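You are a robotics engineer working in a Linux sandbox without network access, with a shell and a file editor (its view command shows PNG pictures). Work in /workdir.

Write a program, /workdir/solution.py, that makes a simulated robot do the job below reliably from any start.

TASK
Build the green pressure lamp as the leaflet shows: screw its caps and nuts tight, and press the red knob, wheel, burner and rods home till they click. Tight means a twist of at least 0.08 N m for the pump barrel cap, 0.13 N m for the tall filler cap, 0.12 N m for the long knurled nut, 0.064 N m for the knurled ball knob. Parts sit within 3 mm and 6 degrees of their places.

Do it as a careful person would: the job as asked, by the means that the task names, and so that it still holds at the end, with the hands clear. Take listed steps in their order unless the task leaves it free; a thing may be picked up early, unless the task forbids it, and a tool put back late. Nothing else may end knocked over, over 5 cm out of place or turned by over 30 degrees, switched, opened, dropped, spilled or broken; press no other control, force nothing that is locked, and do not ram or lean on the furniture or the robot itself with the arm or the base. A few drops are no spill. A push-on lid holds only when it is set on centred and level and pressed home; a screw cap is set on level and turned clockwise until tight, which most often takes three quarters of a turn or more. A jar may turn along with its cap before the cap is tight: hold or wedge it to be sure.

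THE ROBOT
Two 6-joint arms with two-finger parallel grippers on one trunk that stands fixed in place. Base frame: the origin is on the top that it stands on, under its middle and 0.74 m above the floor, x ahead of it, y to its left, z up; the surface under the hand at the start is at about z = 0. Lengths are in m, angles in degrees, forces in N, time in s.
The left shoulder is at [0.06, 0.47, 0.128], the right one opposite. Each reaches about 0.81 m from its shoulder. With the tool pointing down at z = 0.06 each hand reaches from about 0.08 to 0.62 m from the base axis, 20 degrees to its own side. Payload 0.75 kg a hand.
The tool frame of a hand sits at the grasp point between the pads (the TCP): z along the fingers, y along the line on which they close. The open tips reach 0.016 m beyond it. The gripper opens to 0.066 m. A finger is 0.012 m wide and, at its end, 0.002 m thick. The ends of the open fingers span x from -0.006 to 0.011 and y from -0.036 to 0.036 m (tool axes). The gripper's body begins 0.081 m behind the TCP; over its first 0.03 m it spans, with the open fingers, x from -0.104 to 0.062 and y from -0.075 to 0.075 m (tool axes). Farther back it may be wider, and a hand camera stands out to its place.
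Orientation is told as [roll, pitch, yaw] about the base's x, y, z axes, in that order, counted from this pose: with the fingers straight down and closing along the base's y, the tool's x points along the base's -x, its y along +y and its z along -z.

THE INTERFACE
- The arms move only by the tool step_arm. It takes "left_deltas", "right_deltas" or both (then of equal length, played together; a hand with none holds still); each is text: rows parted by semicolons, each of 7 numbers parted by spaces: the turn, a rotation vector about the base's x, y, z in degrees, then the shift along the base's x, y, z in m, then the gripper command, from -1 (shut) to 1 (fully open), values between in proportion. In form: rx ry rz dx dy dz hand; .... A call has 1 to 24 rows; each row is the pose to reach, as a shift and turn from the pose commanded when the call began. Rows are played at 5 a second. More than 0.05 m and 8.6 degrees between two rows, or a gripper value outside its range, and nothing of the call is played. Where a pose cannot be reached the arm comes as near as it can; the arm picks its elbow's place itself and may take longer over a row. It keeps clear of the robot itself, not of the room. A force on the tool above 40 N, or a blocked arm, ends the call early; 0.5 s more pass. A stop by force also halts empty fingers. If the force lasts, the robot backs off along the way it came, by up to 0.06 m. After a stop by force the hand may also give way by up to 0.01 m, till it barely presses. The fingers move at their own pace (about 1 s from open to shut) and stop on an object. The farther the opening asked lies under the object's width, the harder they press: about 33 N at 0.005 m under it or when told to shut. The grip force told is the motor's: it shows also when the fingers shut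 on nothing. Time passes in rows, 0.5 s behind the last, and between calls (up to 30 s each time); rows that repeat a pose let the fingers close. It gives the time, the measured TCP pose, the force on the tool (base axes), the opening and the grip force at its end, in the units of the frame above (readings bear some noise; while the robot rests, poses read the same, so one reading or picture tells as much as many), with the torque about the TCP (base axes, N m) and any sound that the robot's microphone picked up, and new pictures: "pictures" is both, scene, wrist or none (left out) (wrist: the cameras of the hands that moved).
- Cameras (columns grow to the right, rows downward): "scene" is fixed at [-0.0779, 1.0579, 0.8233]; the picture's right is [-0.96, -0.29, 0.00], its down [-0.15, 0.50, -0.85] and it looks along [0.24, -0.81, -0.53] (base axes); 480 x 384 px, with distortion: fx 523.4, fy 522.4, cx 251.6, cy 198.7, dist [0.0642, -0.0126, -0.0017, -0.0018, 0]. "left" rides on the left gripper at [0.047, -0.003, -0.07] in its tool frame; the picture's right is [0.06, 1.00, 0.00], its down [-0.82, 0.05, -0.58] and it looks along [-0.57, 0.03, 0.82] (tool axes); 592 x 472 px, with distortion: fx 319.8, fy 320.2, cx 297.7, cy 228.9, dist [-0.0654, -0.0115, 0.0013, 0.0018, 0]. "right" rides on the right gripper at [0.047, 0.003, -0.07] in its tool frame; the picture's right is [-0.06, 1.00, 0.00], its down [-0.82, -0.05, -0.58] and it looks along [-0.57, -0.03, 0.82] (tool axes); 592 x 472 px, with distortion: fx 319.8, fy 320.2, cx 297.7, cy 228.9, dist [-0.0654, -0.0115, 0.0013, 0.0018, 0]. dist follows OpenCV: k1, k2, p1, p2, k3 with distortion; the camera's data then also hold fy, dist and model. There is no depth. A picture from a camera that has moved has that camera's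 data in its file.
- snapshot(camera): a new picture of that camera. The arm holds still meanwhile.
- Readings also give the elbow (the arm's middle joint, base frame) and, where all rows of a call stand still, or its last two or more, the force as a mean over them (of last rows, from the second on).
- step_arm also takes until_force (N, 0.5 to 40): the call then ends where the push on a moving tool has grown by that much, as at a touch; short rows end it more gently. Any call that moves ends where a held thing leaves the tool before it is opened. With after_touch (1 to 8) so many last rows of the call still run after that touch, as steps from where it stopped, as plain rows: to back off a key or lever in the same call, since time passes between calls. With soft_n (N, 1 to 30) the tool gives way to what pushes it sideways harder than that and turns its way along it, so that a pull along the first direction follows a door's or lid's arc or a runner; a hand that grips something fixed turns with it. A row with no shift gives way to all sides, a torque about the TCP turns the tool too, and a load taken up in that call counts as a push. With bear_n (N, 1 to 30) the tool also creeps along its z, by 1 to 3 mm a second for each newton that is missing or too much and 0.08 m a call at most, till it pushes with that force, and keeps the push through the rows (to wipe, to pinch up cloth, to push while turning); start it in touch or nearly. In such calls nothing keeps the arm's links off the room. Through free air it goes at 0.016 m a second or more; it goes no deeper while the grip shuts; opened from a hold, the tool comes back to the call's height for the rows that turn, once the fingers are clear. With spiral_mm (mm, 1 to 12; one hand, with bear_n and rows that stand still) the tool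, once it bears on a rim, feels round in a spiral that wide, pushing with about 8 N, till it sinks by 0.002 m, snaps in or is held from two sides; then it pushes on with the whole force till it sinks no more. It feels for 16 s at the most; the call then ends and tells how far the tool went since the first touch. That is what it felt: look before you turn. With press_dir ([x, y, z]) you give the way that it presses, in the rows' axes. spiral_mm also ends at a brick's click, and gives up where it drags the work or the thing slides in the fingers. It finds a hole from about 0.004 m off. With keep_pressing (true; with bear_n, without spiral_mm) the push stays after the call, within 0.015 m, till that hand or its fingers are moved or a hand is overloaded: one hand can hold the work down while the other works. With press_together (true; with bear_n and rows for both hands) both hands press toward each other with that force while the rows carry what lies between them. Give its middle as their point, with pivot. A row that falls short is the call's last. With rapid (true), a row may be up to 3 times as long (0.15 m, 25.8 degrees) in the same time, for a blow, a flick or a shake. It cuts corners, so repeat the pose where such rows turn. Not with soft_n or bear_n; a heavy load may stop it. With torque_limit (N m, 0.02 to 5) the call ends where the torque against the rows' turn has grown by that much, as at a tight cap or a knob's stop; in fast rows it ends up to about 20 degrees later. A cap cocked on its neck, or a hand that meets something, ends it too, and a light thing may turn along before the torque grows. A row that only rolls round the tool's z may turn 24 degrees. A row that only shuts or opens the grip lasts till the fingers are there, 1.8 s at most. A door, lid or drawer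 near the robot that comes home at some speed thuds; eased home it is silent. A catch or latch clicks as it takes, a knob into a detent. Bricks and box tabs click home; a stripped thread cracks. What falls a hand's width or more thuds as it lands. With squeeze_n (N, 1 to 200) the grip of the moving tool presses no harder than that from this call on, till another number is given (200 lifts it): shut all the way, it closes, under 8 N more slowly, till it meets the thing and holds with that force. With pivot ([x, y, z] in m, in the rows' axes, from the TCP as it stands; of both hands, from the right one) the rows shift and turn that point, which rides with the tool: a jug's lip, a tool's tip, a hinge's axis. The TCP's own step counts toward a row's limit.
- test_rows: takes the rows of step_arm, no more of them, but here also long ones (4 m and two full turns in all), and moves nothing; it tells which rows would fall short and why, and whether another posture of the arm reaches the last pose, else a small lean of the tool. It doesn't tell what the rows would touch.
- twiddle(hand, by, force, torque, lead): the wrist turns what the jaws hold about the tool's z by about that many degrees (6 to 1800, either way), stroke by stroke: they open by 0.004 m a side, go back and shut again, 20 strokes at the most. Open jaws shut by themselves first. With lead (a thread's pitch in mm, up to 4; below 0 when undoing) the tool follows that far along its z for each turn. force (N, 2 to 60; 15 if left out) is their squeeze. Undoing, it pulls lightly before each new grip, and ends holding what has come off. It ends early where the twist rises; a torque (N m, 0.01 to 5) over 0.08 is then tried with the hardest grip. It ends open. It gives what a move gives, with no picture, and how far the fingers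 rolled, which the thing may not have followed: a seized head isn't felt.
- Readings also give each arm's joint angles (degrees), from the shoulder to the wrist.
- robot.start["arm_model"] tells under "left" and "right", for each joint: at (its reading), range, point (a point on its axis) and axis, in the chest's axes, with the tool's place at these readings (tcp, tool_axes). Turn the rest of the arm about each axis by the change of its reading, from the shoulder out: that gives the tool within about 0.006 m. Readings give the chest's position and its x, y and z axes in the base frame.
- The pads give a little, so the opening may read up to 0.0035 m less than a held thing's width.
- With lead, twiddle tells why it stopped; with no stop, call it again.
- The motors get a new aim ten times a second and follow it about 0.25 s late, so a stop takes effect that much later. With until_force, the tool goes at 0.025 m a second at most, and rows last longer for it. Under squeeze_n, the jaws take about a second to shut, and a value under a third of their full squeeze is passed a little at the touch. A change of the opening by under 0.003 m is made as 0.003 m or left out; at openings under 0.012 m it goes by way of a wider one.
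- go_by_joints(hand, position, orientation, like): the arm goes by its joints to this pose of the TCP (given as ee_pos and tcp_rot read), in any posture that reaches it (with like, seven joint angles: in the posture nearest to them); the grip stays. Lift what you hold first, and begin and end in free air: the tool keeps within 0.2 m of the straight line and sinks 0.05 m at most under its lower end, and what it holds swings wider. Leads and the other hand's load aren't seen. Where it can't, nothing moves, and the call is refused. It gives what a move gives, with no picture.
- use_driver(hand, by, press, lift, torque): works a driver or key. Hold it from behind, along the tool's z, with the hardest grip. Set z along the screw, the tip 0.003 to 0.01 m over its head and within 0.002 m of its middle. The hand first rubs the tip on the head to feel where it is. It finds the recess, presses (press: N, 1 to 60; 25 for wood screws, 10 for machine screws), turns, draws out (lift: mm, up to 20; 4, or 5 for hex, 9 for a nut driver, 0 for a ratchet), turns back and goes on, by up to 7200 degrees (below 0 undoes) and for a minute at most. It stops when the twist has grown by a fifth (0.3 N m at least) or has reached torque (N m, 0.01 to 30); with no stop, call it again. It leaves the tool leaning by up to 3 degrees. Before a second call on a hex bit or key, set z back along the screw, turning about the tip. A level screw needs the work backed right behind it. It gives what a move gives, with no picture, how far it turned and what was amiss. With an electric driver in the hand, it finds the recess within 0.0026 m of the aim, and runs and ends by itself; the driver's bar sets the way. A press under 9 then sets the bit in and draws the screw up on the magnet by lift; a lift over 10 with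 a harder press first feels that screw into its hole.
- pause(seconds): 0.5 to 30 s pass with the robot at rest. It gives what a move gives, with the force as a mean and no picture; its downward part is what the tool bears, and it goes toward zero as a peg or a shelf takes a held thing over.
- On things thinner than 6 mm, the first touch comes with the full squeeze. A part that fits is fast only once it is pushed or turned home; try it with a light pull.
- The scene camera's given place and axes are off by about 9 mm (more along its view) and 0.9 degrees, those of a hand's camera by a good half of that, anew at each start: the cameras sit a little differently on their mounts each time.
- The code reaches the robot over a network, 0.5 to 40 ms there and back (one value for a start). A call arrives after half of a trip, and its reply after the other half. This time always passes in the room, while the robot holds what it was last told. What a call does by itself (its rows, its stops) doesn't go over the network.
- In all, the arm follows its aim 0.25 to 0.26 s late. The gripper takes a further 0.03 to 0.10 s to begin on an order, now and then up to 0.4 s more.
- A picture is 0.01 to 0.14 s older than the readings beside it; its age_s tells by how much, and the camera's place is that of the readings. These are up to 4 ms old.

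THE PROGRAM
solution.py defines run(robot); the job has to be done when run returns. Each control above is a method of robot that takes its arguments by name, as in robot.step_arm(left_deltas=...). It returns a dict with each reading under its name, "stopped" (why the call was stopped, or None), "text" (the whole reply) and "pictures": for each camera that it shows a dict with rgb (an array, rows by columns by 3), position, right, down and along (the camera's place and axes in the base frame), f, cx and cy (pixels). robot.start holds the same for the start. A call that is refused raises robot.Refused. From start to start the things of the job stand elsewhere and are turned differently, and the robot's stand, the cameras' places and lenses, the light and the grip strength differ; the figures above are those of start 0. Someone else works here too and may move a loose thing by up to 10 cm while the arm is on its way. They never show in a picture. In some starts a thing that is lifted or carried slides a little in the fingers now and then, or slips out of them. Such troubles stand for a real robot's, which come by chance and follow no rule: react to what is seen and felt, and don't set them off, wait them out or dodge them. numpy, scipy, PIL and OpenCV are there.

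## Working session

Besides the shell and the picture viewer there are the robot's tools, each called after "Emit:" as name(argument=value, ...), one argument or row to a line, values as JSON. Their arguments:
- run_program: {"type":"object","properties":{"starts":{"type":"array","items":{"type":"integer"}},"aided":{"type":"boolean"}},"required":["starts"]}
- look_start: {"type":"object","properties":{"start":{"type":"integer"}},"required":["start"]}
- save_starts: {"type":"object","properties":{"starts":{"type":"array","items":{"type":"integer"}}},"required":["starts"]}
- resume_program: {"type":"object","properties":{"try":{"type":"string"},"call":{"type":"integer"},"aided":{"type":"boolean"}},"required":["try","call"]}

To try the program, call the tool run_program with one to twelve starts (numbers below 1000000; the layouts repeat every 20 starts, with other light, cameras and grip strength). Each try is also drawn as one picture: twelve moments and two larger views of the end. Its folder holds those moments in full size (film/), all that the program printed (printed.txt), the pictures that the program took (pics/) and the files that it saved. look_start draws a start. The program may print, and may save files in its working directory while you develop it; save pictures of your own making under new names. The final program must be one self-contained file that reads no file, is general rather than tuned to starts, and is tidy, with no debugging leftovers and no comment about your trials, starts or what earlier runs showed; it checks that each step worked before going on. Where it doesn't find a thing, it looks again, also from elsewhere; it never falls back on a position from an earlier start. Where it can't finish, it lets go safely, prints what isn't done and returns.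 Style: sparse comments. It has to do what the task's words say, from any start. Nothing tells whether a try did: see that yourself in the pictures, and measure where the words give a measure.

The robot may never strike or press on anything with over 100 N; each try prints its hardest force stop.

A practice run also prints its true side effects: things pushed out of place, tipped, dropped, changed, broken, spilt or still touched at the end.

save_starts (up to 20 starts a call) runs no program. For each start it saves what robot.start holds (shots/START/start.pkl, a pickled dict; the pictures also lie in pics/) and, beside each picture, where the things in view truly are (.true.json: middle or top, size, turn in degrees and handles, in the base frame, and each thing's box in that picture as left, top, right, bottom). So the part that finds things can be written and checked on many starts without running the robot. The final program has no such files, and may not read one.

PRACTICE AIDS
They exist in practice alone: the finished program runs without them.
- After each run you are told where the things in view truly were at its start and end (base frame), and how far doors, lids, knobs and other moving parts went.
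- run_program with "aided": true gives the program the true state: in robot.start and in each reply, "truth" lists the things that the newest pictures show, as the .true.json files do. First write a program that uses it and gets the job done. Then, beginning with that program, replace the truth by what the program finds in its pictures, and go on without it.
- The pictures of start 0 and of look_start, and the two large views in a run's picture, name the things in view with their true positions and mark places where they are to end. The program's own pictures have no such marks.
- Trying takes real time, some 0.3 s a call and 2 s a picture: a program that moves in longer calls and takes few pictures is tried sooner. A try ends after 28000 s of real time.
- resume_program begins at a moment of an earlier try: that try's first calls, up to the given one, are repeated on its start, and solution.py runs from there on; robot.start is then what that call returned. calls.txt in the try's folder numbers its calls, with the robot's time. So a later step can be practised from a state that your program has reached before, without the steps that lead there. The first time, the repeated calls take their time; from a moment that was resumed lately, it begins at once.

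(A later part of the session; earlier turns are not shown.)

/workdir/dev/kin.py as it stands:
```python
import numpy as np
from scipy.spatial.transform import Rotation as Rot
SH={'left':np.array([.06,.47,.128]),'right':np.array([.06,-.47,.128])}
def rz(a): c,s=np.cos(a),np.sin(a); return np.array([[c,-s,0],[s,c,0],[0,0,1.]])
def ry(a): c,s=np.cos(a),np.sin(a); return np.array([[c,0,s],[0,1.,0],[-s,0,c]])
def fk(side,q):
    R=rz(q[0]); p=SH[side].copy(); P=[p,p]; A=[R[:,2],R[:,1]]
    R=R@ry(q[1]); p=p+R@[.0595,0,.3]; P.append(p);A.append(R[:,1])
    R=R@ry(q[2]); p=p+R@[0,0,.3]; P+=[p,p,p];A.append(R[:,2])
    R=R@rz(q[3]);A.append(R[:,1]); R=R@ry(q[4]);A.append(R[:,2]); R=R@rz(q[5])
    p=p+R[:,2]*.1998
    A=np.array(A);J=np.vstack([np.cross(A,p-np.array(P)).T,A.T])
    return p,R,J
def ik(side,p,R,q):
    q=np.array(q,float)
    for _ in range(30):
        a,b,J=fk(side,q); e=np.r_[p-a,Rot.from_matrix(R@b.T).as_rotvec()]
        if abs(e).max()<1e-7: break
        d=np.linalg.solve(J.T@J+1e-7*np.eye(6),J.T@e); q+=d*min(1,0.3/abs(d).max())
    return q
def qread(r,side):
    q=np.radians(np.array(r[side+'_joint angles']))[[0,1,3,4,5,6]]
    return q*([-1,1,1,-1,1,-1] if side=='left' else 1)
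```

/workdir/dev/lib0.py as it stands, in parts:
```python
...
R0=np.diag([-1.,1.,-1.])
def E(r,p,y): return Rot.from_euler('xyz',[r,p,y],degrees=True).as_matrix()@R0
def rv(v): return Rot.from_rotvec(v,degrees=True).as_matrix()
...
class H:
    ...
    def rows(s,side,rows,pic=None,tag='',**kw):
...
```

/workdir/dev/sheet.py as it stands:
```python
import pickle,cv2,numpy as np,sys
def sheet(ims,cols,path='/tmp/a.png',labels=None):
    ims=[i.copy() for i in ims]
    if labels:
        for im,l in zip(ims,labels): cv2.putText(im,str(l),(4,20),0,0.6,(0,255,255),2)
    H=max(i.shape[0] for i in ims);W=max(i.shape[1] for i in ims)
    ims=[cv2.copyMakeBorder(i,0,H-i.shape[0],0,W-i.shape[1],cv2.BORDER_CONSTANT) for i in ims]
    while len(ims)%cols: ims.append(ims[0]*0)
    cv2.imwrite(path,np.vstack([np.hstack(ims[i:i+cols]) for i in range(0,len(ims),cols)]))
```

```bash
cd /workdir/dev; cat > fric.py <<'E'
import pickle,numpy as np,kin
np.set_printoptions(precision=2,suppress=True,linewidth=200)
for st in(11,0,14):
  log=pickle.load(open(f'../runs/005_start{st}/log.pkl','rb'))
  if st==11: print(log[3]['text']); print(log[3]['right_joint angles'],log[3]['right_ee_pos'],log[3]['right_tcp_rot'])
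  for s in('left','right'):
    prev=None;rows=[]
    for r in log:
        if r['side']!=s: continue
        q=kin.qread(r,s); qc=kin.ik(s,*r['cmd'],q)
        a,R,J=kin.fk(s,q)
        if r['stopped']: break
        if prev is not None and r.get('pictures'):
            c=R@np.array([0.0,0,-.11]); Jv=J[:3]+np.cross(J[3:].T,c).T
            # direction at the end of the straight move
            d=np.r_[r['cmd'][0]-prev[0],kin.Rot.from_matrix(r['cmd'][1]@prev[1].T).as_rotvec()]
            v=np.linalg.solve(J,d)
            rows.append((np.degrees(qc-q),np.degrees(v),-Jv[2]))
        prev=r['cmd']
    e,v,g=map(np.array,zip(*rows))
    print(st,s,len(e))
    for j in range(6):
        k=abs(v[:,j])>4
        A=np.c_[np.ones(len(e)),g[:,j],np.sign(v[:,j]),np.sign(v[:,j])*abs(g[:,j])][k]
        x=np.linalg.solve(A.T@A+np.diag([1e-3,1e-3,1e-3,1e-3]),A.T@e[k,j]);print('  j',j,k.sum(),x,'res',(e[k,j]-A@x).std().round(3), 'g',g[:,j].min().round(2),g[:,j].max().round(2))
E
OMP_NUM_THREADS=1 python fric.py
```

```text
clock: 7.9
left_ee_pos: [0.2538, 0.4004, 0.2877]
left_tcp_rot: [-0.8, 0.2, 0.1]
left_force: [3.7, -0.3, 1.6]
left_moment: [-0.05, -0.13, 0.0]
left_opening: 0.066
left_grip_force: 0.0
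left_joint angles: [18.9, -27.8, 0.0, 105.0, 0.9, 102.7, 19.2]
left_elbow: [-0.0219, 0.4982, 0.4209]
right_ee_pos: [0.2176, -0.2913, 0.2735]
right_tcp_rot: [0.7, 5.1, 59.9]
right_force: [-2.4, -4.1, -4.5]
right_moment: [-0.2, 0.15, -0.03]
right_opening: 0.066
right_grip_force: 0.1
right_joint angles: [48.8, -18.9, 0.0, 101.0, -0.3, 103.1, -11.2]
right_elbow: [0.033, -0.5011, 0.4308]
right joints allow a turn about the tool's z of: [180.0, -160.0]
chest position: [-0.0002, -0.0, 0.1281]
chest axes: [[1.0, 0.0, 0.0], [0.0, 1.0, 0.0], [0.0, 0.0, 1.0]]
[48.8, -18.9, 0.0, 101.0, -0.3, 103.1, -11.2] [0.2176, -0.2913, 0.2735] [0.7, 5.1, 59.9]
11 left 23
  j 0 18 [-0.78  0.    0.16  0.  ] res 0.501 g -0.0 -0.0
  j 1 14 [ 0.7  -2.11 -0.37  3.24] res 0.705 g 0.15 0.48
  j 2 17 [ 0.8  -0.7  -3.67 13.58] res 0.806 g 0.27 0.32
  j 3 20 [ 0.77  9.85  0.4  -5.41] res 0.51 g -0.02 0.02
  j 4 19 [-1.57 19.63  0.49 -5.77] res 0.793 g -0.02 0.02
  j 5 23 [-0.9   0.    0.21 -0.  ] res 0.734 g -0.0 0.0
11 right 16
  j 0 15 [0.09 0.   0.   0.  ] res 0.342 g -0.0 -0.0
  j 1 15 [ 0.4  -2.48  0.59  0.76] res 0.332 g 0.16 0.51
  j 2 16 [  5.17 -17.47  -2.08   8.57] res 0.508 g 0.27 0.31
  j 3 10 [-0.36  1.43  0.05 -3.37] res 0.29 g -0.03 0.02
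  j 4 15 [-0.52 11.13  0.14  7.36] res 0.568 g -0.02 0.02
  j 5 16 [ 0.2  -0.   -0.05 -0.  ] res 0.325 g -0.0 0.0
0 left 23
  j 0 18 [-0.44  0.   -0.02  0.  ] res 0.584 g -0.0 -0.0
  j 1 14 [ 0.59 -0.43  0.43  0.67] res 0.564 g 0.15 0.48
  j 2 17 [-1.28  6.55 -3.01 11.17] res 0.718 g 0.27 0.32
  j 3 19 [ 0.78  4.49  0.19 -4.45] res 0.364 g -0.02 0.02
  j 4 19 [-1.8   8.25  0.28 -0.7 ] res 0.933 g -0.02 0.02
  j 5 23 [-0.53  0.    0.14  0.  ] res 0.646 g -0.0 0.0
0 right 16
  j 0 15 [ 0.34  0.   -0.06  0.  ] res 0.417 g -0.0 -0.0
  j 1 15 [ 0.9  -3.91  0.43  0.87] res 0.455 g 0.16 0.51
  j 2 16 [  7.06 -24.11  -3.82  14.1 ] res 0.598 g 0.27 0.31
  j 3 10 [-0.63  3.93  0.04 -6.46] res 0.318 g -0.04 0.02
  j 4 15 [-0.59 21.48  0.04  6.38] res 0.723 g -0.02 0.02
  j 5 16 [ 0.43 -0.    0.04 -0.  ] res 0.404 g -0.0 0.0
14 left 23
  j 0 17 [-0.67  0.    0.16  0.  ] res 0.569 g -0.0 -0.0
  j 1 14 [ 2.4  -4.89 -0.51  3.4 ] res 0.693 g 0.2 0.55
  j 2 19 [  4.33 -15.    -6.19  23.  ] res 0.998 g 0.27 0.32
  j 3 17 [  0.64  26.06   0.48 -23.54] res 1.059 g -0.03 0.03
  j 4 20 [-1.03 29.02  0.41  8.03] res 1.005 g -0.02 0.02
  j 5 22 [-0.91  0.    0.28  0.  ] res 1.036 g -0.0 0.0
14 right 29
  j 0 25 [ 0.13  0.   -0.01  0.  ] res 0.387 g -0.0 -0.0
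  j 1 27 [ 1.51 -5.2   0.69 -0.03] res 0.393 g 0.18 0.5
  j 2 27 [ 0.37 -1.17 -0.45  2.74] res 0.515 g 0.25 0.33
  j 3 17 [ -0.14  14.74   0.33 -13.87] res 0.456 g -0.04 0.02
  j 4 24 [-0.48  6.86  0.15  5.62] res 0.56 g -0.02 0.04
  j 5 28 [ 0.1  0.  -0.  -0. ] res 0.525 g -0.0 0.0
```

```bash
cd /workdir/dev; python - <<'E'
import pickle,numpy as np,kin
np.set_printoptions(precision=2,suppress=True,linewidth=200)
log=pickle.load(open('../runs/006_start11/log.pkl','rb'))
for r in log[2:100:1]:
    s='right';q=kin.qread(r,s); qc=kin.ik(s,*r['cmd'],q)
    if r['tag'][:2] in('s5','ar','wa'): print(r['tag'],np.degrees(q),np.degrees(qc-q),r['right_force'],r['right_moment'],r['clock'])
E
```

```text
arrive [58.2 19.1 75.4  0.3 86.1 -1.8] [ 0.19  0.91 -1.64 -0.3   0.13  0.19] [-4.1, -7.4, -2.1] [-0.16, 0.15, -0.02] 6.1
wait [58.3 19.3 75.2  0.3 86.1 -1.8] [ 0.09  0.71 -1.44 -0.3   0.13  0.19] [-4.6, -7.6, -1.6] [-0.13, 0.14, 0.0] 6.8
wait [58.3 19.3 75.2  0.3 86.1 -1.8] [ 0.09  0.71 -1.44 -0.3   0.13  0.19] [-4.2, -7.9, -1.6] [-0.12, 0.13, -0.01] 7.6
wait [58.3 19.3 75.2  0.3 86.1 -1.8] [ 0.09  0.71 -1.44 -0.3   0.13  0.19] [-4.1, -6.2, -3.0] [-0.14, 0.13, 0.0] 8.3
wait [58.3 19.4 75.1  0.3 86.  -1.8] [ 0.09  0.61 -1.34 -0.3   0.23  0.19] [-2.9, -5.6, -1.5] [-0.15, 0.12, 0.0] 9.0
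wait [58.3 19.4 75.1  0.3 86.  -1.8] [ 0.09  0.61 -1.34 -0.3   0.23  0.19] [-3.5, -4.8, -1.0] [-0.19, 0.08, 0.01] 9.8
s5+1 [58.2 20.9 74.6  0.4 86.2 -1.9] [ 0.19 -0.9  -1.01 -0.4   0.22  0.29] [-2.1, -2.9, -3.5] [0.17, -0.13, 0.05] 51.4
s5+1 [58.2 20.9 74.5  0.4 86.2 -1.9] [ 0.19 -0.91 -1.09 -0.4   0.4   0.29] [-2.0, -2.8, -2.8] [0.17, -0.11, 0.02] 52.1
s5+1 [58.2 20.9 74.3  0.4 86.5 -1.9] [ 0.19 -0.93 -1.06 -0.4   0.28  0.29] [-1.0, -3.2, -4.4] [0.19, -0.07, 0.0] 52.8
s5+1 [58.2 20.9 74.1  0.4 86.7 -1.9] [ 0.19 -0.94 -1.03 -0.4   0.27  0.29] [-1.3, -3.1, -3.3] [0.16, -0.11, 0.0] 53.5
s5+1 [58.2 20.9 73.9  0.4 86.8 -1.9] [ 0.19 -0.95 -1.01 -0.4   0.36  0.29] [-2.6, -3.6, -4.3] [0.17, -0.13, -0.01] 54.3
s5+1 [58.2 20.9 73.6  0.4 87.1 -1.9] [ 0.19 -0.96 -0.88 -0.4   0.24  0.29] [-2.3, -2.9, -3.9] [0.14, -0.1, 0.02] 55.0
s5+1 [58.2 20.9 73.5  0.4 87.3 -1.9] [ 0.19 -0.97 -0.96 -0.4   0.23  0.29] [-2.4, -3.4, -3.6] [0.19, -0.1, 0.0] 55.7
s5+1 [58.2 20.9 73.4  0.4 87.4 -1.9] [ 0.19 -0.98 -1.04 -0.4   0.31  0.29] [-2.3, -3.6, -3.6] [0.19, -0.12, -0.02] 56.5
s5+1 [58.2 20.8 73.3  0.4 87.4 -1.9] [ 0.19 -0.88 -1.12 -0.4   0.5   0.29] [-2.4, -2.9, -4.2] [0.18, -0.09, -0.02] 57.2
s5-1 [58.2 20.8 73.3  0.4 87.4 -1.9] [ 0.19 -0.88 -0.94 -0.4   0.31  0.29] [-2.2, -2.5, -2.9] [0.17, -0.08, 0.03] 57.9
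s5-1 [58.2 20.8 73.2  0.4 87.4 -1.8] [ 0.19 -0.87 -0.66 -0.4   0.13  0.19] [2.4, 1.7, -0.2] [-0.03, 0.01, 0.03] 58.6
s5-1 [58.2 20.8 73.2  0.4 87.4 -1.9] [ 0.19 -0.86 -0.48 -0.4  -0.06  0.29] [0.3, 1.8, 0.8] [-0.14, 0.11, 0.06] 59.4
s5-1 [58.3 20.8 73.3  0.5 87.2 -1.8] [ 0.09 -0.85 -0.41 -0.5  -0.04  0.19] [4.0, 5.4, 3.1] [-0.22, 0.12, 0.0] 60.1
s5-1 [58.3 20.8 73.3  0.5 87.1 -1.8] [ 0.09 -0.84 -0.23 -0.5  -0.13  0.19] [3.7, 5.0, 2.4] [-0.17, 0.11, 0.01] 60.8
s5-1 [58.3 20.8 73.5  0.5 86.9 -1.8] [ 0.09 -0.83 -0.26 -0.5  -0.12  0.19] [2.6, 5.5, 2.3] [-0.21, 0.1, -0.02] 61.5
s5-1 [58.3 20.8 73.7  0.5 86.8 -1.8] [ 0.09 -0.81 -0.29 -0.5  -0.2   0.19] [3.5, 5.8, 2.9] [-0.2, 0.12, 0.02] 62.3
s5-1 [58.3 20.8 73.7  0.5 86.7 -1.8] [ 0.09 -0.8  -0.12 -0.5  -0.28  0.19] [3.3, 5.6, 1.8] [-0.17, 0.1, 0.01] 63.0
s5-1 [58.3 20.8 73.9  0.5 86.5 -1.8] [ 0.09 -0.79 -0.14 -0.5  -0.27  0.19] [4.3, 5.1, 2.6] [-0.16, 0.09, 0.02] 63.7
s5-1 [58.3 20.8 74.1  0.5 86.3 -1.8] [ 0.09 -0.77 -0.17 -0.5  -0.25  0.19] [3.3, 5.1, 4.1] [-0.19, 0.13, 0.01] 64.5
s5-1 [58.3 20.8 74.3  0.5 86.1 -1.8] [ 0.09 -0.76 -0.21 -0.5  -0.24  0.19] [3.2, 6.2, 2.7] [-0.18, 0.13, 0.01] 65.2
s5-1 [58.3 20.8 74.5  0.5 85.8 -1.8] [ 0.09 -0.74 -0.24 -0.5  -0.12  0.19] [3.5, 5.4, 3.5] [-0.2, 0.1, 0.0] 65.9
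s5-1 [58.3 20.8 74.8  0.5 85.6 -1.8] [ 0.09 -0.73 -0.37 -0.5  -0.1   0.19] [3.9, 5.1, 2.9] [-0.16, 0.1, 0.0] 66.6
s5-1 [58.3 20.8 74.9  0.5 85.5 -1.8] [ 0.09 -0.71 -0.31 -0.5  -0.19  0.19] [3.8, 4.6, 2.7] [-0.22, 0.15, 0.02] 67.4
s5+1 [58.3 20.7 74.9  0.5 85.5 -1.8] [ 0.09 -0.63 -0.47 -0.5  -0.    0.19] [2.2, 3.5, 1.3] [-0.05, 0.02, 0.03] 68.1
s5+1 [58.3 20.7 74.9  0.5 85.5 -1.8] [ 0.09 -0.64 -0.64 -0.5   0.18  0.19] [3.8, 5.2, 1.8] [-0.03, 0.0, -0.01] 68.8
s5+1 [58.3 20.7 75.   0.5 85.5 -1.8] [ 0.09 -0.66 -0.91 -0.5   0.36  0.19] [0.8, 0.6, -1.4] [0.18, -0.15, 0.01] 69.6
s5+1 [58.3 20.7 74.9  0.5 85.6 -1.8] [ 0.09 -0.67 -0.97 -0.5   0.45  0.19] [-0.5, -0.4, -2.0] [0.19, -0.16, -0.01] 70.3
s5+1 [58.3 20.7 74.9  0.5 85.7 -1.8] [ 0.09 -0.69 -1.14 -0.5   0.53  0.19] [-0.5, -2.3, -2.8] [0.14, -0.1, -0.01] 71.0
```

```bash
cd /workdir/dev; cat > exp1.py <<'E'
import sys,pickle,numpy as np
sys.path.insert(0,'/workdir/dev')
import kin
from lib0 import E,rv,Rot,R0
def run(robot):
    out=open('out.txt','w'); log=[]
    S=('left','right'); r=robot.start; qc={}; g={s:1 for s in S}
    def rows(s,q1,n,hold):
        p0,Ra,_=kin.fk(s,qc[s]);o=[]
        for i in range(n+hold):
            p,R,_=kin.fk(s,qc[s]+(q1-qc[s])*min(1,(i+1)/n))
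            o.append(' '.join('%.5f'%v for v in [*Rot.from_matrix(R@Ra.T).as_rotvec(degrees=True),*(p-p0),g[s]]))
        return ';'.join(o)
    def mv(t,tag,n=None,hold=1,**kw):
        if n is None:
            n=1
            for s in t:
                Q=np.linspace(qc[s],t[s],21);F=[kin.fk(s,q) for q in Q]
                n=max(n,int(np.ceil(20*max(max(np.linalg.norm(a[0]-b[0])/.045,Rot.from_matrix(a[1]@b[1].T).magnitude()/.14) for a,b in zip(F,F[1:])))))
            if n>23:
                mv({s:(qc[s]+t[s])/2 for s in t},'half',hold=0);return mv(t,tag,hold=hold,**kw)
        r=robot.step_arm(**{s+'_deltas':rows(s,t[s],n,hold) for s in t},**kw)
        r['tag']=tag;r['prev']=dict(qc);qc.update(t);r['qc']=dict(qc);r['g']=dict(g);log.append(r)
        print(tag,r['stopped'],r['clock'],[l for l in r['text'].split('\n') if ':' not in l[:24] and 'allow' not in l],file=out,flush=True)
        return r
    def IK(s,p,R): 
        a=np.arctan2(p[1]-kin.SH[s][1],p[0]-.06)
        return kin.ik(s,np.array(p),R,[a,0,1.6,0,1.5,0])
    for s in S:
        q=kin.qread(r,s);p=np.array(r[s+'_ee_pos'])+[0,0,.02];o=r[s+'_tcp_rot']
        r2=robot.go_by_joints(hand=s,position=list(p),orientation=o,like=r[s+'_joint angles'])
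        print(r2['text'],file=out)
        qc[s]=kin.ik(s,p,E(*o),q)
    rng=np.random.default_rng(1)
    mv({'left':IK('left',[.3,.3,.3],E(0,0,-30)),'right':IK('right',[.3,-.3,.3],E(0,0,30))},'home')
    for v in(1,.5,0,-.3,-.6,-.85,-1):
        g={s:v for s in S};mv(dict(qc),'grip',1,4,pictures='wrist')
    g={s:1 for s in S}
    for k in range(12):
        t={}
        for s,m in(('left',1),('right',-1)):
            while 1:
                p=[rng.uniform(.25,.42),m*rng.uniform(.13,.36),rng.uniform(.24,.3)]
                if k%2: p[1]=m*rng.uniform(.11,.16)
                az=np.degrees(np.arctan2(p[1]-.47*m,p[0]-.06))
                R=rv([0,0,az+rng.uniform(-40,40)])@E(0,-rng.uniform(0,45),0)@rv([0,0,rng.uniform(-30,30)])
                q=IK(s,p,R)
                if np.linalg.norm(p-.2*R[:,2]-kin.SH[s])<.58 and q[1]>-.5 and .4<q[4]<2.1 and abs(kin.fk(s,q)[0]-p).max()<1e-4: break
            t[s]=q
        mv(t,'far');mv(dict(qc),'wait',1,0)
        for pat in([1,-1,-1,1,1,1],[-1,1,1,-1,-1,-1],[1,-1,1,1,-1,-1],[-1,1,-1,-1,1,1]):
            mv({s:qc[s]+np.radians(pat)*[1.5,3.5,3,2,2,2] for s in S},'pat',4,1)
            if k%3==0: mv(dict(qc),'wait',1,0)
    # the hands look at each other
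    for yaw in(0,90,180):
        R=rv([0,0,75])@E(0,-50,0)
        mv({'left':kin.ik('left',np.array([.3,.14,.25]),E(0,0,-54+yaw-90),IK('left',[.3,.14,.25],E(0,0,-54))+[0,0,0,0,0,-np.radians(yaw-90)]),'right':IK('right',[.3,-.12,.3],R)},'see',pictures='both')
    pickle.dump(log,open('log.pkl','wb'))
E
cp exp1.py ../solution.py
```

```text
(no output)
```

Emit:
run_program(
  starts=[11,23],
)

```text
start 11: the program crashed; ended at 0 s after 1 calls; force stops 0; side effects: none; picture: runs/007_start11/film.png
truly, at the start (base frame, m): leather-cupped plunger middle [0.3, -0.345, 0.045], turned -90.0 degrees; fuel strainer middle [0.325, -0.42, 0.023], turned 14.0 degrees; perforated collar middle [0.255, 0.125, 0.035], turned -90.0 degrees; burner plate middle [0.42, 0.145, 0.029], turned -90.0 degrees; brass heat baffle middle [0.255, 0.232, 0.027], turned -90.0 degrees; straight generator middle [0.3, -0.285, 0.057], turned -90.0 degrees; clean glass globe middle [0.415, -0.222, 0.062], turned 180.0 degrees; frame top ring middle [0.42, 0.3, 0.027], turned -90.0 degrees; green enamel hood middle [0.455, -0.375, 0.039], turned -31.0 degrees; pump barrel cap middle [0.259, -0.308, 0.019], turned -18.0 degrees; red pump knob middle [0.337, -0.343, 0.02], turned -20.0 degrees; tall filler cap middle [0.225, -0.262, 0.023], turned -90.0 degrees; black valve handwheel middle [0.209, -0.428, 0.019], turned -123.0 degrees; long knurled nut middle [0.102, -0.231, 0.01], turned -24.0 degrees; twin-mantle burner middle [0.292, -0.2, 0.094], turned -90.0 degrees; frame rod middle [0.215, 0.31, 0.059], turned -90.0 degrees
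truly, at the end (base frame, m): leather-cupped plunger middle [0.3, -0.345, 0.045], turned -90.0 degrees; fuel strainer middle [0.325, -0.42, 0.023], turned 14.0 degrees; perforated collar middle [0.255, 0.125, 0.035], turned -90.0 degrees; burner plate middle [0.42, 0.145, 0.029], turned -90.0 degrees; brass heat baffle middle [0.255, 0.232, 0.027], turned -90.0 degrees; straight generator middle [0.3, -0.285, 0.057], turned -90.0 degrees; clean glass globe middle [0.415, -0.222, 0.062], turned 180.0 degrees; frame top ring middle [0.42, 0.3, 0.027], turned -90.0 degrees; green enamel hood middle [0.455, -0.375, 0.039], turned -31.0 degrees; pump barrel cap middle [0.259, -0.308, 0.019], turned -18.0 degrees; red pump knob middle [0.337, -0.343, 0.02], turned -20.0 degrees; tall filler cap middle [0.225, -0.262, 0.023], turned -90.0 degrees; black valve handwheel middle [0.209, -0.428, 0.019], turned -123.0 degrees; long knurled nut middle [0.102, -0.231, 0.01], turned -24.0 degrees; twin-mantle burner middle [0.292, -0.2, 0.094], turned -90.0 degrees; frame rod middle [0.215, 0.31, 0.059], turned -90.0 degrees
Traceback (most recent call last):
  File "solution.py", line 31, in run
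    r2=robot.go_by_joints(hand=s,position=list(p),orientation=o,like=r[s+'_joint angles'])
Refused: it found no way there; nothing moved

start 23: the program ran to its end; ended at 146 s after 101 calls; force stops 0; side effects: none; picture: runs/007_start23/film.png
truly, at the start (base frame, m): leather-cupped plunger middle [0.3, -0.345, 0.045], turned -90.0 degrees; fuel strainer middle [0.342, -0.364, 0.023], turned 93.0 degrees; perforated collar middle [0.227, 0.125, 0.035], turned 1.0 degrees; burner plate middle [0.42, 0.145, 0.029], turned -90.0 degrees; brass heat baffle middle [0.255, 0.232, 0.027], turned -90.0 degrees; straight generator middle [0.3, -0.285, 0.057], turned -90.0 degrees; clean glass globe middle [0.461, -0.076, 0.062], turned 14.0 degrees; frame top ring middle [0.42, 0.3, 0.027], turned -90.0 degrees; green enamel hood middle [0.459, -0.369, 0.039], turned 21.0 degrees; pump barrel cap middle [0.225, -0.313, 0.019], turned -90.0 degrees; red pump knob middle [0.225, -0.364, 0.02], turned -90.0 degrees; tall filler cap middle [0.225, -0.262, 0.023], turned -90.0 degrees; black valve handwheel middle [0.247, -0.415, 0.019], turned 28.0 degrees; long knurled nut middle [0.127, -0.26, 0.011], turned 41.0 degrees; twin-mantle burner middle [0.29, -0.165, 0.032], turned 67.0 degrees; frame rod middle [0.215, 0.31, 0.059], turned -90.0 degrees
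truly, at the end (base frame, m): leather-cupped plunger middle [0.3, -0.345, 0.045], turned -90.0 degrees; fuel strainer middle [0.342, -0.364, 0.023], turned 93.0 degrees; perforated collar middle [0.227, 0.125, 0.035], turned 1.0 degrees; burner plate middle [0.42, 0.145, 0.029], turned -90.0 degrees; brass heat baffle middle [0.255, 0.232, 0.027], turned -90.0 degrees; straight generator middle [0.3, -0.285, 0.057], turned -90.0 degrees; clean glass globe middle [0.461, -0.076, 0.062], turned 14.0 degrees; frame top ring middle [0.42, 0.3, 0.027], turned -90.0 degrees; green enamel hood middle [0.459, -0.369, 0.039], turned 21.0 degrees; pump barrel cap middle [0.225, -0.313, 0.019], turned -90.0 degrees; red pump knob middle [0.225, -0.364, 0.02], turned -90.0 degrees; tall filler cap middle [0.225, -0.262, 0.023], turned -90.0 degrees; black valve handwheel middle [0.247, -0.415, 0.019], turned 28.0 degrees; long knurled nut middle [0.127, -0.26, 0.011], turned 41.0 degrees; twin-mantle burner middle [0.29, -0.165, 0.032], turned 67.0 degrees; frame rod middle [0.215, 0.31, 0.059], turned -90.0 degrees
```

```bash
cd /workdir/runs/007_start23; head -60 out.txt | cut -c1-260; tail -5 out.txt | cut -c1-400; cd ../../dev; cat > fric.py <<'E'
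import pickle,numpy as np,kin,sys
np.set_printoptions(precision=2,suppress=True,linewidth=200)
log=pickle.load(open(sys.argv[1]+'/log.pkl','rb'))
for s in('left','right'):
    for r in log[8:30]:
        q=kin.qread(r,s);print(s[0],r['tag'],np.degrees(r['qc'][s]).round(0),'v',np.sign(r['qc'][s]-r['prev'][s]).astype(int),'e',np.degrees(r['qc'][s]-q))
E
python fric.py ../runs/007_start23
```

```text
clock: 0.8
left_ee_pos: [0.3953, 0.4694, 0.2952]
left_tcp_rot: [0.1, 1.3, 0.0]
left_force: [-7.4, -0.1, -5.9]
left_moment: [0.02, -0.15, 0.04]
left_opening: 0.066
left_grip_force: 0.0
left_joint angles: [0.1, -2.4, 0.0, 79.9, -0.1, 103.8, 0.1]
left_elbow: [0.1069, 0.47, 0.43]
right_ee_pos: [0.2844, -0.2111, 0.2852]
right_tcp_rot: [-0.2, 0.3, 0.1]
right_force: [-0.2, -0.5, -1.0]
right_moment: [0.02, -0.09, -0.01]
right_opening: 0.066
right_grip_force: 0.0
right_joint angles: [49.0, -2.0, 0.0, 81.4, 0.2, 101.0, 48.9]
right_elbow: [0.092, -0.4329, 0.43]
chest position: [0.0001, 0.0001, 0.1279]
chest axes: [[1.0, 0.0, 0.0], [0.0, 1.0, 0.0], [0.0, 0.0, 1.0]]
clock: 1.6
left_ee_pos: [0.3953, 0.4695, 0.2958]
left_tcp_rot: [0.1, 1.3, 0.0]
left_force: [-6.5, -0.7, -5.4]
left_moment: [0.0, -0.21, -0.02]
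left_opening: 0.066
left_grip_force: 0.0
left_joint angles: [0.1, -2.3, 0.0, 79.8, -0.1, 103.9, 0.1]
left_elbow: [0.1069, 0.47, 0.43]
right_ee_pos: [0.2839, -0.212, 0.3006]
right_tcp_rot: [-0.7, 0.7, 0.1]
right_force: [-5.0, -5.9, -6.0]
right_moment: [0.15, -0.15, 0.01]
right_opening: 0.066
right_grip_force: 0.0
right_joint angles: [49.0, -1.1, 0.0, 77.4, 0.1, 104.8, 48.9]
right_elbow: [0.0951, -0.43, 0.4291]
chest position: [0.0001, 0.0001, 0.1279]
chest axes: [[1.0, 0.0, 0.0], [0.0, 1.0, 0.0], [0.0, 0.0, 1.0]]
home None 3.4 []
grip None 4.9 []
grip None 6.6 []
grip None 8.4 []
grip None 10.1 []
grip None 11.9 []
grip None 13.6 []
grip None 15.1 []
far None 17.3 []
wait None 18.0 []
pat None 19.5 []
wait None 20.3 []
pat None 21.8 []
wait None 22.5 []
pat None 24.0 []
wait None 24.8 []
pat None 26.3 []
wait None 27.0 []
far None 30.3 []
wait None 31.1 []
pat None 32.6 []
pat None 34.1 []
pat None 134.9 []
pat None 136.4 []
see None 140.0 []
see None 143.1 []
see None 146.3 []
l far [-30. -18. 106.   9.  82. -47.] v [ 1 -1  1  1 -1 -1] e [-0.02 -1.61  0.07  0.25 -0.06 -0.08]
l wait [-30. -18. 106.   9.  82. -47.] v [0 0 0 0 0 0] e [-0.02 -1.61  0.07  0.25 -0.06 -0.08]
l pat [-28. -21. 103.  11.  84. -45.] v [ 1 -1 -1  1  1  1] e [-0.32 -1.11 -1.23  0.25  0.44 -0.08]
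l wait [-28. -21. 103.  11.  84. -45.] v [0 0 0 0 0 0] e [-0.32 -1.11 -1.13  0.25  0.34 -0.08]
l pat [-30. -18. 106.   9.  82. -47.] v [-1  1  1 -1 -1 -1] e [-0.22  0.09  0.27  0.15 -0.56 -0.38]
l wait [-30. -18. 106.   9.  82. -47.] v [0 0 0 0 0 0] e [-0.22  0.09  0.17  0.15 -0.46 -0.38]
l pat [-28. -21. 109.  11.  80. -49.] v [ 1 -1  1  1 -1 -1] e [ 0.08 -1.61  0.07  0.35 -0.16 -0.48]
l wait [-28. -21. 109.  11.  80. -49.] v [0 0 0 0 0 0] e [-0.02 -1.51 -0.03  0.35 -0.06 -0.48]
l pat [-30. -18. 106.   9.  82. -47.] v [-1  1 -1 -1  1  1] e [-0.32 -0.01 -0.53  0.15 -0.06  0.12]
l wait [-30. -18. 106.   9.  82. -47.] v [0 0 0 0 0 0] e [-0.32 -0.11 -0.53  0.15 -0.06  0.12]
l far [-49.   1.  85. -10.  79.  17.] v [-1  1 -1 -1 -1  1] e [-0.11 -0.29 -0.77 -0.13 -0.25  0.49]
l wait [-49.   1.  85. -10.  79.  17.] v [0 0 0 0 0 0] e [-0.01 -0.29 -0.77 -0.13 -0.25  0.49]
l pat [-48.  -2.  82.  -8.  81.  19.] v [ 1 -1 -1  1  1  1] e [-0.21 -1.99 -0.97  0.37  0.15 -0.41]
l pat [-49.   1.  85. -10.  79.  17.] v [-1  1  1 -1 -1 -1] e [-0.51  0.01 -0.17 -0.13 -0.25 -0.41]
l pat [-48.  -2.  88.  -8.  77.  15.] v [ 1 -1  1  1 -1 -1] e [-0.11 -2.09  0.13  0.27 -0.45 -0.61]
l pat [-49.   1.  85. -10.  79.  17.] v [-1  1 -1 -1  1  1] e [-0.31 -0.09 -0.87 -0.23  0.25 -0.01]
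l far [-53.  -4.  94.  17.  74. -71.] v [-1 -1  1  1 -1 -1] e [-0.14 -1.89 -0.    0.38 -0.17 -0.4 ]
l wait [-53.  -4.  94.  17.  74. -71.] v [0 0 0 0 0 0] e [-0.14 -1.89 -0.    0.38 -0.17 -0.4 ]
l pat [-51.  -8.  91.  19.  76. -69.] v [ 1 -1 -1  1  1  1] e [ 0.06 -1.99 -0.6   0.58 -0.07 -0.1 ]
l pat [-53.  -4.  94.  17.  74. -71.] v [-1  1  1 -1 -1 -1] e [-0.14 -0.29  0.6   0.08 -0.67 -0.5 ]
l pat [-51.  -8.  97.  19.  72. -73.] v [ 1 -1  1  1 -1 -1] e [ 0.36 -1.99  0.2   0.28 -0.37  0.  ]
l pat [-53.  -4.  94.  17.  74. -71.] v [-1  1 -1 -1  1  1] e [-0.14 -0.39 -0.6   0.08  0.23  0.2 ]
r far [ 49.  -5.  94. -27.  70.  57.] v [ 1  1  1 -1 -1  1] e [ 0.24  0.14 -0.29 -0.53 -0.34  0.24]
r wait [ 49.  -5.  94. -27.  70.  57.] v [0 0 0 0 0 0] e [ 0.14  0.14 -0.39 -0.43 -0.14  0.24]
r pat [ 50.  -9.  91. -25.  72.  59.] v [ 1 -1 -1  1  1  1] e [ 0.24 -1.66 -1.09 -0.33  0.16  0.44]
r wait [ 50.  -9.  91. -25.  72.  59.] v [0 0 0 0 0 0] e [ 0.24 -1.56 -1.09 -0.33  0.06  0.44]
r pat [ 49.  -5.  94. -27.  70.  57.] v [-1  1  1 -1 -1 -1] e [-0.26  0.24 -0.19 -0.33 -0.14 -0.26]
r wait [ 49.  -5.  94. -27.  70.  57.] v [0 0 0 0 0 0] e [-0.26  0.24 -0.19 -0.33 -0.14 -0.26]
r pat [ 50.  -9.  97. -25.  68.  55.] v [ 1 -1  1  1 -1 -1] e [-0.16 -1.86  0.11  0.17 -0.54 -0.46]
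r wait [ 50.  -9.  97. -25.  68.  55.] v [0 0 0 0 0 0] e [-0.16 -1.86  0.01  0.07 -0.54 -0.46]
r pat [ 49.  -5.  94. -27.  70.  57.] v [-1  1 -1 -1  1  1] e [-0.46 -0.06 -0.89 -0.13  0.06 -0.06]
r wait [ 49.  -5.  94. -27.  70.  57.] v [0 0 0 0 0 0] e [-0.46 -0.06 -0.89 -0.13  0.06 -0.06]
r far [ 39.  -8. 104.  39.  62. -53.] v [-1 -1  1  1 -1 -1] e [-0.18 -2.07  0.33  0.36 -0.32 -0.11]
r wait [ 39.  -8. 104.  39.  62. -53.] v [0 0 0 0 0 0] e [-0.18 -2.07  0.23  0.26 -0.22 -0.01]
r pat [ 41. -12. 101.  41.  64. -51.] v [ 1 -1 -1  1  1  1] e [-0.08 -1.87 -0.97  0.46  0.48  0.09]
r pat [ 39.  -8. 104.  39.  62. -53.] v [-1  1  1 -1 -1 -1] e [-0.18  0.03 -0.27  0.06  0.18  0.09]
r pat [ 41. -12. 107.  41.  60. -55.] v [ 1 -1  1  1 -1 -1] e [ 0.02 -1.87 -0.07  0.46 -0.02 -0.31]
r pat [ 39.  -8. 104.  39.  62. -53.] v [-1  1 -1 -1  1  1] e [-0.08  0.13 -1.27  0.06  0.38  0.39]
r far [ 28.  -5.  86.   1.  97. -32.] v [-1  1 -1 -1  1  1] e [-0.19  0.01 -0.77  0.    0.19  0.38]
r wait [ 28.  -5.  86.   1.  97. -32.] v [0 0 0 0 0 0] e [-0.19  0.01 -0.67  0.    0.19  0.38]
r pat [ 30.  -8.  83.   3.  99. -30.] v [ 1 -1 -1  1  1  1] e [ 0.41 -1.89 -0.77  0.   -0.01  0.48]
r pat [ 28.  -5.  86.   1.  97. -32.] v [-1  1  1 -1 -1 -1] e [-0.29 -0.09  0.23  0.2  -0.31 -0.22]
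r pat [ 30.  -8.  89.   3.  95. -34.] v [ 1 -1  1  1 -1 -1] e [-0.09 -1.59 -0.47  0.2  -0.01 -0.12]
r pat [ 28.  -5.  86.   1.  97. -32.] v [-1  1 -1 -1  1  1] e [-0.29  0.21 -1.37 -0.1   0.39  0.08]
```

```bash
cd /workdir/dev; cat > fric.py <<'E'
import pickle,numpy as np,kin,sys
np.set_printoptions(precision=2,suppress=True,linewidth=200)
log=pickle.load(open(sys.argv[1]+'/log.pkl','rb'))
for s in('left','right'):
    rows=[]
    for r in log:
        if r['tag'] not in('pat',): continue
        q=kin.qread(r,s);a,R,J=kin.fk(s,q)
        c=R@np.array([0.0,0,-.11]); Jv=J[:3]+np.cross(J[3:].T,c).T
        rows.append((np.degrees(r['qc'][s]-q),np.sign(r['qc'][s]-r['prev'][s]),-Jv[2],np.degrees(q)))
    e,v,g,q=map(np.array,zip(*rows))
    for j in range(6):
        A=np.c_[np.ones(len(e)),g[:,j],v[:,j],v[:,j]*abs(g[:,j])]
        x=np.linalg.solve(A.T@A+np.diag([1e-3,1e-2,1e-3,1e-2]),A.T@e[:,j]);res=e[:,j]-A@x
        best=[]
        for per in np.geomspace(1,60,600):
            B=np.c_[np.sin(q[:,j]*2*np.pi/per),np.cos(q[:,j]*2*np.pi/per)];y=np.linalg.lstsq(B,res,rcond=None)[0];best.append(((res-B@y).std(),per,np.hypot(*y)))
        print(s,j,x,'res',res.std().round(3),'g',g[:,j].min().round(2),g[:,j].max().round(2),'ripple',np.array(min(best)))
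    if s=='right':
        print(e[:,0].reshape(-1,4).T);print(e[:,5].reshape(-1,4).T);print(e[:,2].reshape(-1,4).T)
E
python fric.py ../runs/007_start23
python - <<'E'
import pickle,numpy as np,cv2,sys
sys.path.insert(0,'/workdir/dev')
from sheet import sheet
log=pickle.load(open('/workdir/runs/007_start23/log.pkl','rb'))
G=[r for r in log if r['tag']=='grip']
print([(r['g']['left'],r['left_opening'],r['right_opening'],r['right_grip_force']) for r in G])
sheet([np.clip(G[i]['pictures']['right']['rgb'][::-1,::-1,::-1]*1.5,0,255).astype(np.uint8) for i in (0,2,4,6)],2,'/tmp/a.png')
S=[r for r in log if r['tag']=='see']
sheet([np.clip(r['pictures']['right']['rgb'][::-1,::-1,::-1]*1.5,0,255).astype(np.uint8) for r in S]+[S[0]['pictures']['scene']['rgb'][:,:,::-1]],2,'/tmp/b.png')
E
```

```text
left 0 [-0.06  0.    0.12  0.  ] res 0.162 g -0.0 -0.0 ripple [0.11 1.2  0.16]
left 1 [ 0.33 -3.72  0.17  2.05] res 0.159 g 0.27 0.45 ripple [0.14 1.69 0.09]
left 2 [ 0.76 -3.43 -0.08  1.78] res 0.241 g 0.29 0.35 ripple [0.21 2.38 0.15]
left 3 [ 0.03 -3.45  0.14  1.5 ] res 0.18 g -0.03 0.03 ripple [0.14 1.61 0.15]
left 4 [-0.11  0.22  0.19  0.85] res 0.182 g 0.0 0.05 ripple [0.17 3.15 0.09]
left 5 [-0.1   0.    0.19  0.  ] res 0.231 g -0.0 0.0 ripple [0.21 4.5  0.14]
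right 0 [-0.04  0.    0.14  0.  ] res 0.159 g -0.0 -0.0 ripple [0.15 1.28 0.09]
right 1 [-0.08 -2.4   0.4   1.57] res 0.127 g 0.29 0.44 ripple [0.12 1.31 0.07]
right 2 [-0.94  1.43  1.2  -2.09] res 0.236 g 0.3 0.35 ripple [0.21 2.38 0.15]
right 3 [ 0.01 -3.13  0.08  1.27] res 0.174 g -0.05 0.04 ripple [0.16 1.73 0.1 ]
right 4 [-0.04 -1.82  0.27 -1.31] res 0.217 g 0.0 0.05 ripple [0.18 1.54 0.18]
right 5 [ 0.02 -0.    0.2  -0.  ] res 0.217 g -0.0 0.0 ripple [0.19 1.85 0.13]
[[ 0.24 -0.08  0.41 -0.07  0.41 -0.05  0.34 -0.06  0.15  0.18  0.15  0.11]
 [-0.26 -0.18 -0.29 -0.17  0.21 -0.35 -0.26 -0.06  0.05 -0.22 -0.15 -0.29]
 [-0.16  0.02 -0.09  0.23  0.31  0.15 -0.06  0.04  0.15 -0.12 -0.15  0.21]
 [-0.46 -0.08 -0.29 -0.07 -0.09 -0.35 -0.16 -0.06 -0.25 -0.02 -0.25 -0.19]]
[[ 0.44  0.09  0.48  0.14  0.61  0.11  0.51  0.11  0.22  0.3   0.19  0.25]
 [-0.26  0.09 -0.22  0.04  0.51 -0.49 -0.39 -0.29 -0.08 -0.2  -0.01 -0.25]
 [-0.46 -0.31 -0.12  0.04  0.11 -0.09 -0.49 -0.19  0.02 -0.7  -0.41 -0.05]
 [-0.06  0.39  0.08  0.14  0.01  0.01  0.21  0.41  0.02  0.2   0.09  0.35]]
[[-1.09 -0.97 -0.77 -0.77 -1.05 -1.23 -1.   -0.38 -0.86 -0.78 -1.27 -1.72]
 [-0.19 -0.27  0.23 -0.17 -0.15 -0.03 -0.   -0.08  0.24 -0.08  0.53  0.38]
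 [ 0.11 -0.07 -0.47 -0.07  0.05  0.17  0.1  -0.08  0.34  0.32  0.03  0.18]
 [-0.89 -1.27 -1.37 -0.97 -0.85 -0.73 -1.   -0.88 -0.96 -0.78 -0.97 -0.72]]
[(1, 0.066, 0.066, 0.1), (0.5, 0.0501, 0.0501, 0.0), (0, 0.033, 0.033, 0.0), (-0.3, 0.023, 0.023, 0.0), (-0.6, 0.013, 0.013, 0.0), (-0.85, 0.004, 0.004, 0.0), (-1, 0.0, 0.0, 25.7)]
```

View /tmp/a.png

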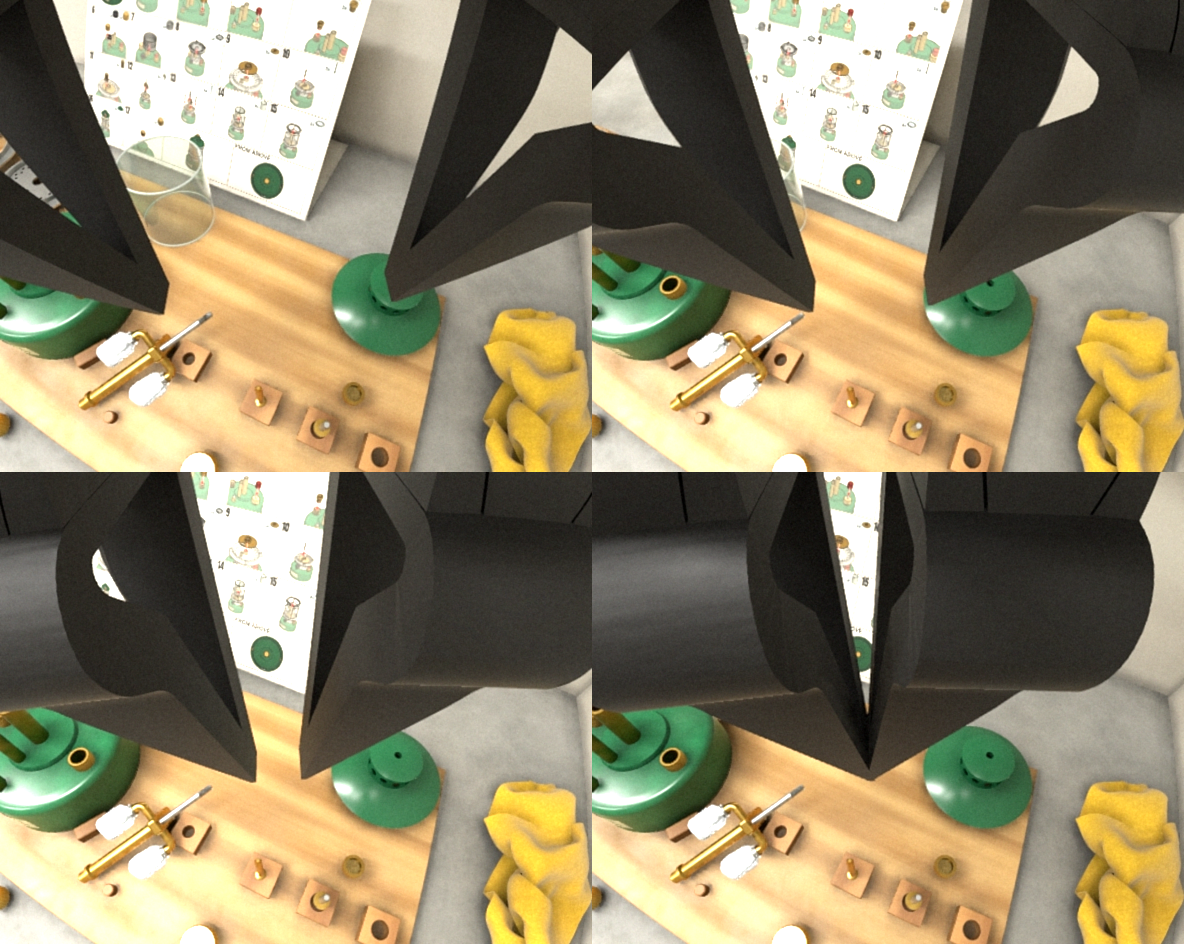

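View /tmp/b.png

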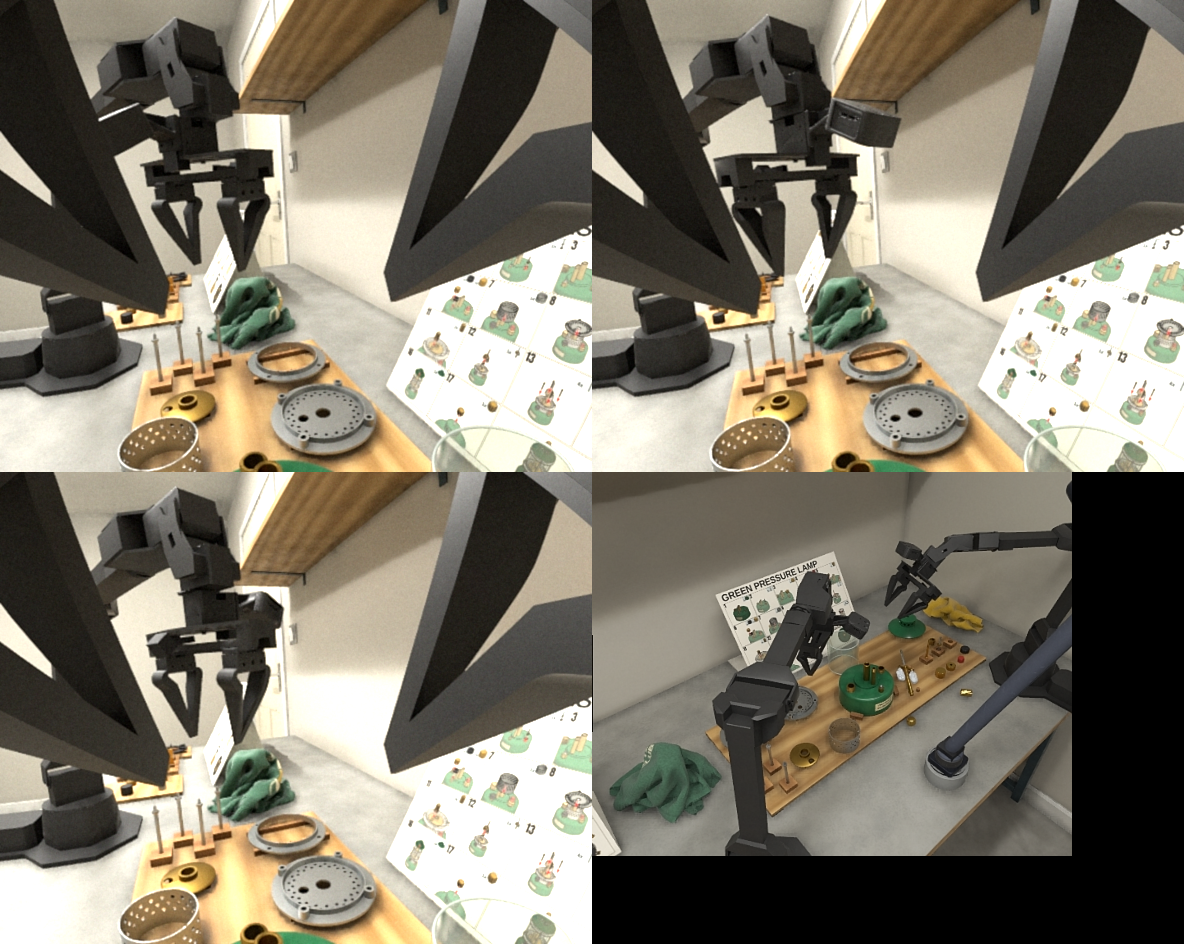

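```bash
cd /workdir/dev; cat >> fric.py <<'E'
    Rz=np.zeros_like(e)
    for j in range(6):
        A=np.c_[np.ones(len(e)),g[:,j],v[:,j],v[:,j]*abs(g[:,j])]
        x=np.linalg.solve(A.T@A+np.diag([1e-3,1e-2,1e-3,1e-2]),A.T@e[:,j]);Rz[:,j]=e[:,j]-A@x
    print(np.corrcoef(Rz.T))
    C=np.array([kin.fk(s,np.radians(a))[2]@np.radians(b) for a,b in zip(q,Rz)]);print('cart',C[:,:3].std(0)*1e3,np.degrees(C[:,3:].std(0)))
    print((C[:16]*np.r_[[1e3]*3,[57.3]*3]))
E
python fric.py ../runs/007_start23 | grep -v ripple | tail -48; sed -n 14,20p ../runs/007_start23/calls.txt | cut -c1-420
```

```text
 [-0.28  0.18 -1.2   0.25 -0.04 -0.2 ]
 [-0.75 -0.91  0.36  0.08 -0.04  0.22]
 [-1.04 -2.1   0.7  -0.04 -0.06 -0.21]
 [-0.37 -0.73  0.59 -0.09 -0.14  0.16]
 [-1.03 -0.45 -0.32  0.09  0.18 -0.06]
 [ 0.36  0.81 -0.42  0.08 -0.22  0.12]
 [ 0.09  0.9  -1.14 -0.05 -0.14  0.13]
 [ 1.12  1.59  0.44  0.02 -0.06  0.01]
 [-0.52  1.89  0.41  0.2  -0.06 -0.04]
 [-0.05  0.19 -0.69 -0.27  0.09  0.16]
 [-0.23  0.31 -0.17  0.06 -0.02  0.02]
 [-1.07  0.22 -0.13  0.1  -0.07  0.08]
 [-0.3   0.39 -0.48  0.13 -0.03 -0.2 ]]
[[ 0.24 -0.08  0.41 -0.07  0.41 -0.05  0.34 -0.06  0.15  0.18  0.15  0.11]
 [-0.26 -0.18 -0.29 -0.17  0.21 -0.35 -0.26 -0.06  0.05 -0.22 -0.15 -0.29]
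 [-0.16  0.02 -0.09  0.23  0.31  0.15 -0.06  0.04  0.15 -0.12 -0.15  0.21]
 [-0.46 -0.08 -0.29 -0.07 -0.09 -0.35 -0.16 -0.06 -0.25 -0.02 -0.25 -0.19]]
[[ 0.44  0.09  0.48  0.14  0.61  0.11  0.51  0.11  0.22  0.3   0.19  0.25]
 [-0.26  0.09 -0.22  0.04  0.51 -0.49 -0.39 -0.29 -0.08 -0.2  -0.01 -0.25]
 [-0.46 -0.31 -0.12  0.04  0.11 -0.09 -0.49 -0.19  0.02 -0.7  -0.41 -0.05]
 [-0.06  0.39  0.08  0.14  0.01  0.01  0.21  0.41  0.02  0.2   0.09  0.35]]
[[-1.09 -0.97 -0.77 -0.77 -1.05 -1.23 -1.   -0.38 -0.86 -0.78 -1.27 -1.72]
 [-0.19 -0.27  0.23 -0.17 -0.15 -0.03 -0.   -0.08  0.24 -0.08  0.53  0.38]
 [ 0.11 -0.07 -0.47 -0.07  0.05  0.17  0.1  -0.08  0.34  0.32  0.03  0.18]
 [-0.89 -1.27 -1.37 -0.97 -0.85 -0.73 -1.   -0.88 -0.96 -0.78 -0.97 -0.72]]
[[ 1.    0.02 -0.02 -0.66  0.01  0.8 ]
 [ 0.02  1.   -0.69 -0.11  0.36  0.08]
 [-0.02 -0.69  1.    0.02 -0.75 -0.14]
 [-0.66 -0.11  0.02  1.    0.03 -0.71]
 [ 0.01  0.36 -0.75  0.03  1.    0.07]
 [ 0.8   0.08 -0.14 -0.71  0.07  1.  ]]
cart [0.74 0.73 0.92] [0.13 0.12 0.12]
[[ 0.73  0.75 -0.34 -0.2  -0.17 -0.08]
 [ 1.04 -0.29 -0.11 -0.22  0.04 -0.1 ]
 [ 1.07 -0.61 -0.65  0.01  0.05  0.07]
 [ 0.86 -1.51 -0.03 -0.02  0.04 -0.01]
 [-0.19 -0.8   0.23 -0.01  0.17  0.12]
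 [-0.87  0.09  1.67  0.    0.29  0.11]
 [-0.51 -0.15  0.96  0.09  0.09  0.2 ]
 [-0.39  0.98  1.23  0.06  0.12  0.1 ]
 [-1.    1.13 -0.95 -0.06 -0.06  0.02]
 [-0.81 -0.13 -0.04  0.22  0.15 -0.03]
 [ 1.21 -0.15  1.76  0.11  0.   -0.21]
 [ 0.97 -0.35  0.55 -0.04  0.01  0.03]
 [ 0.56 -0.96  0.18  0.11 -0.04 -0.13]
 [ 0.95  0.6  -0.47 -0.07  0.07 -0.19]
 [-0.04  1.23  0.57  0.17 -0.05 -0.11]
 [-0.68  0.48  0.73  0.08 -0.12  0.16]]
14 20.3 s step_arm
15 21.8 s step_arm
16 22.5 s step_arm
17 24.0 s step_arm
18 24.8 s step_arm
19 26.3 s step_arm
20 27.0 s step_arm
```

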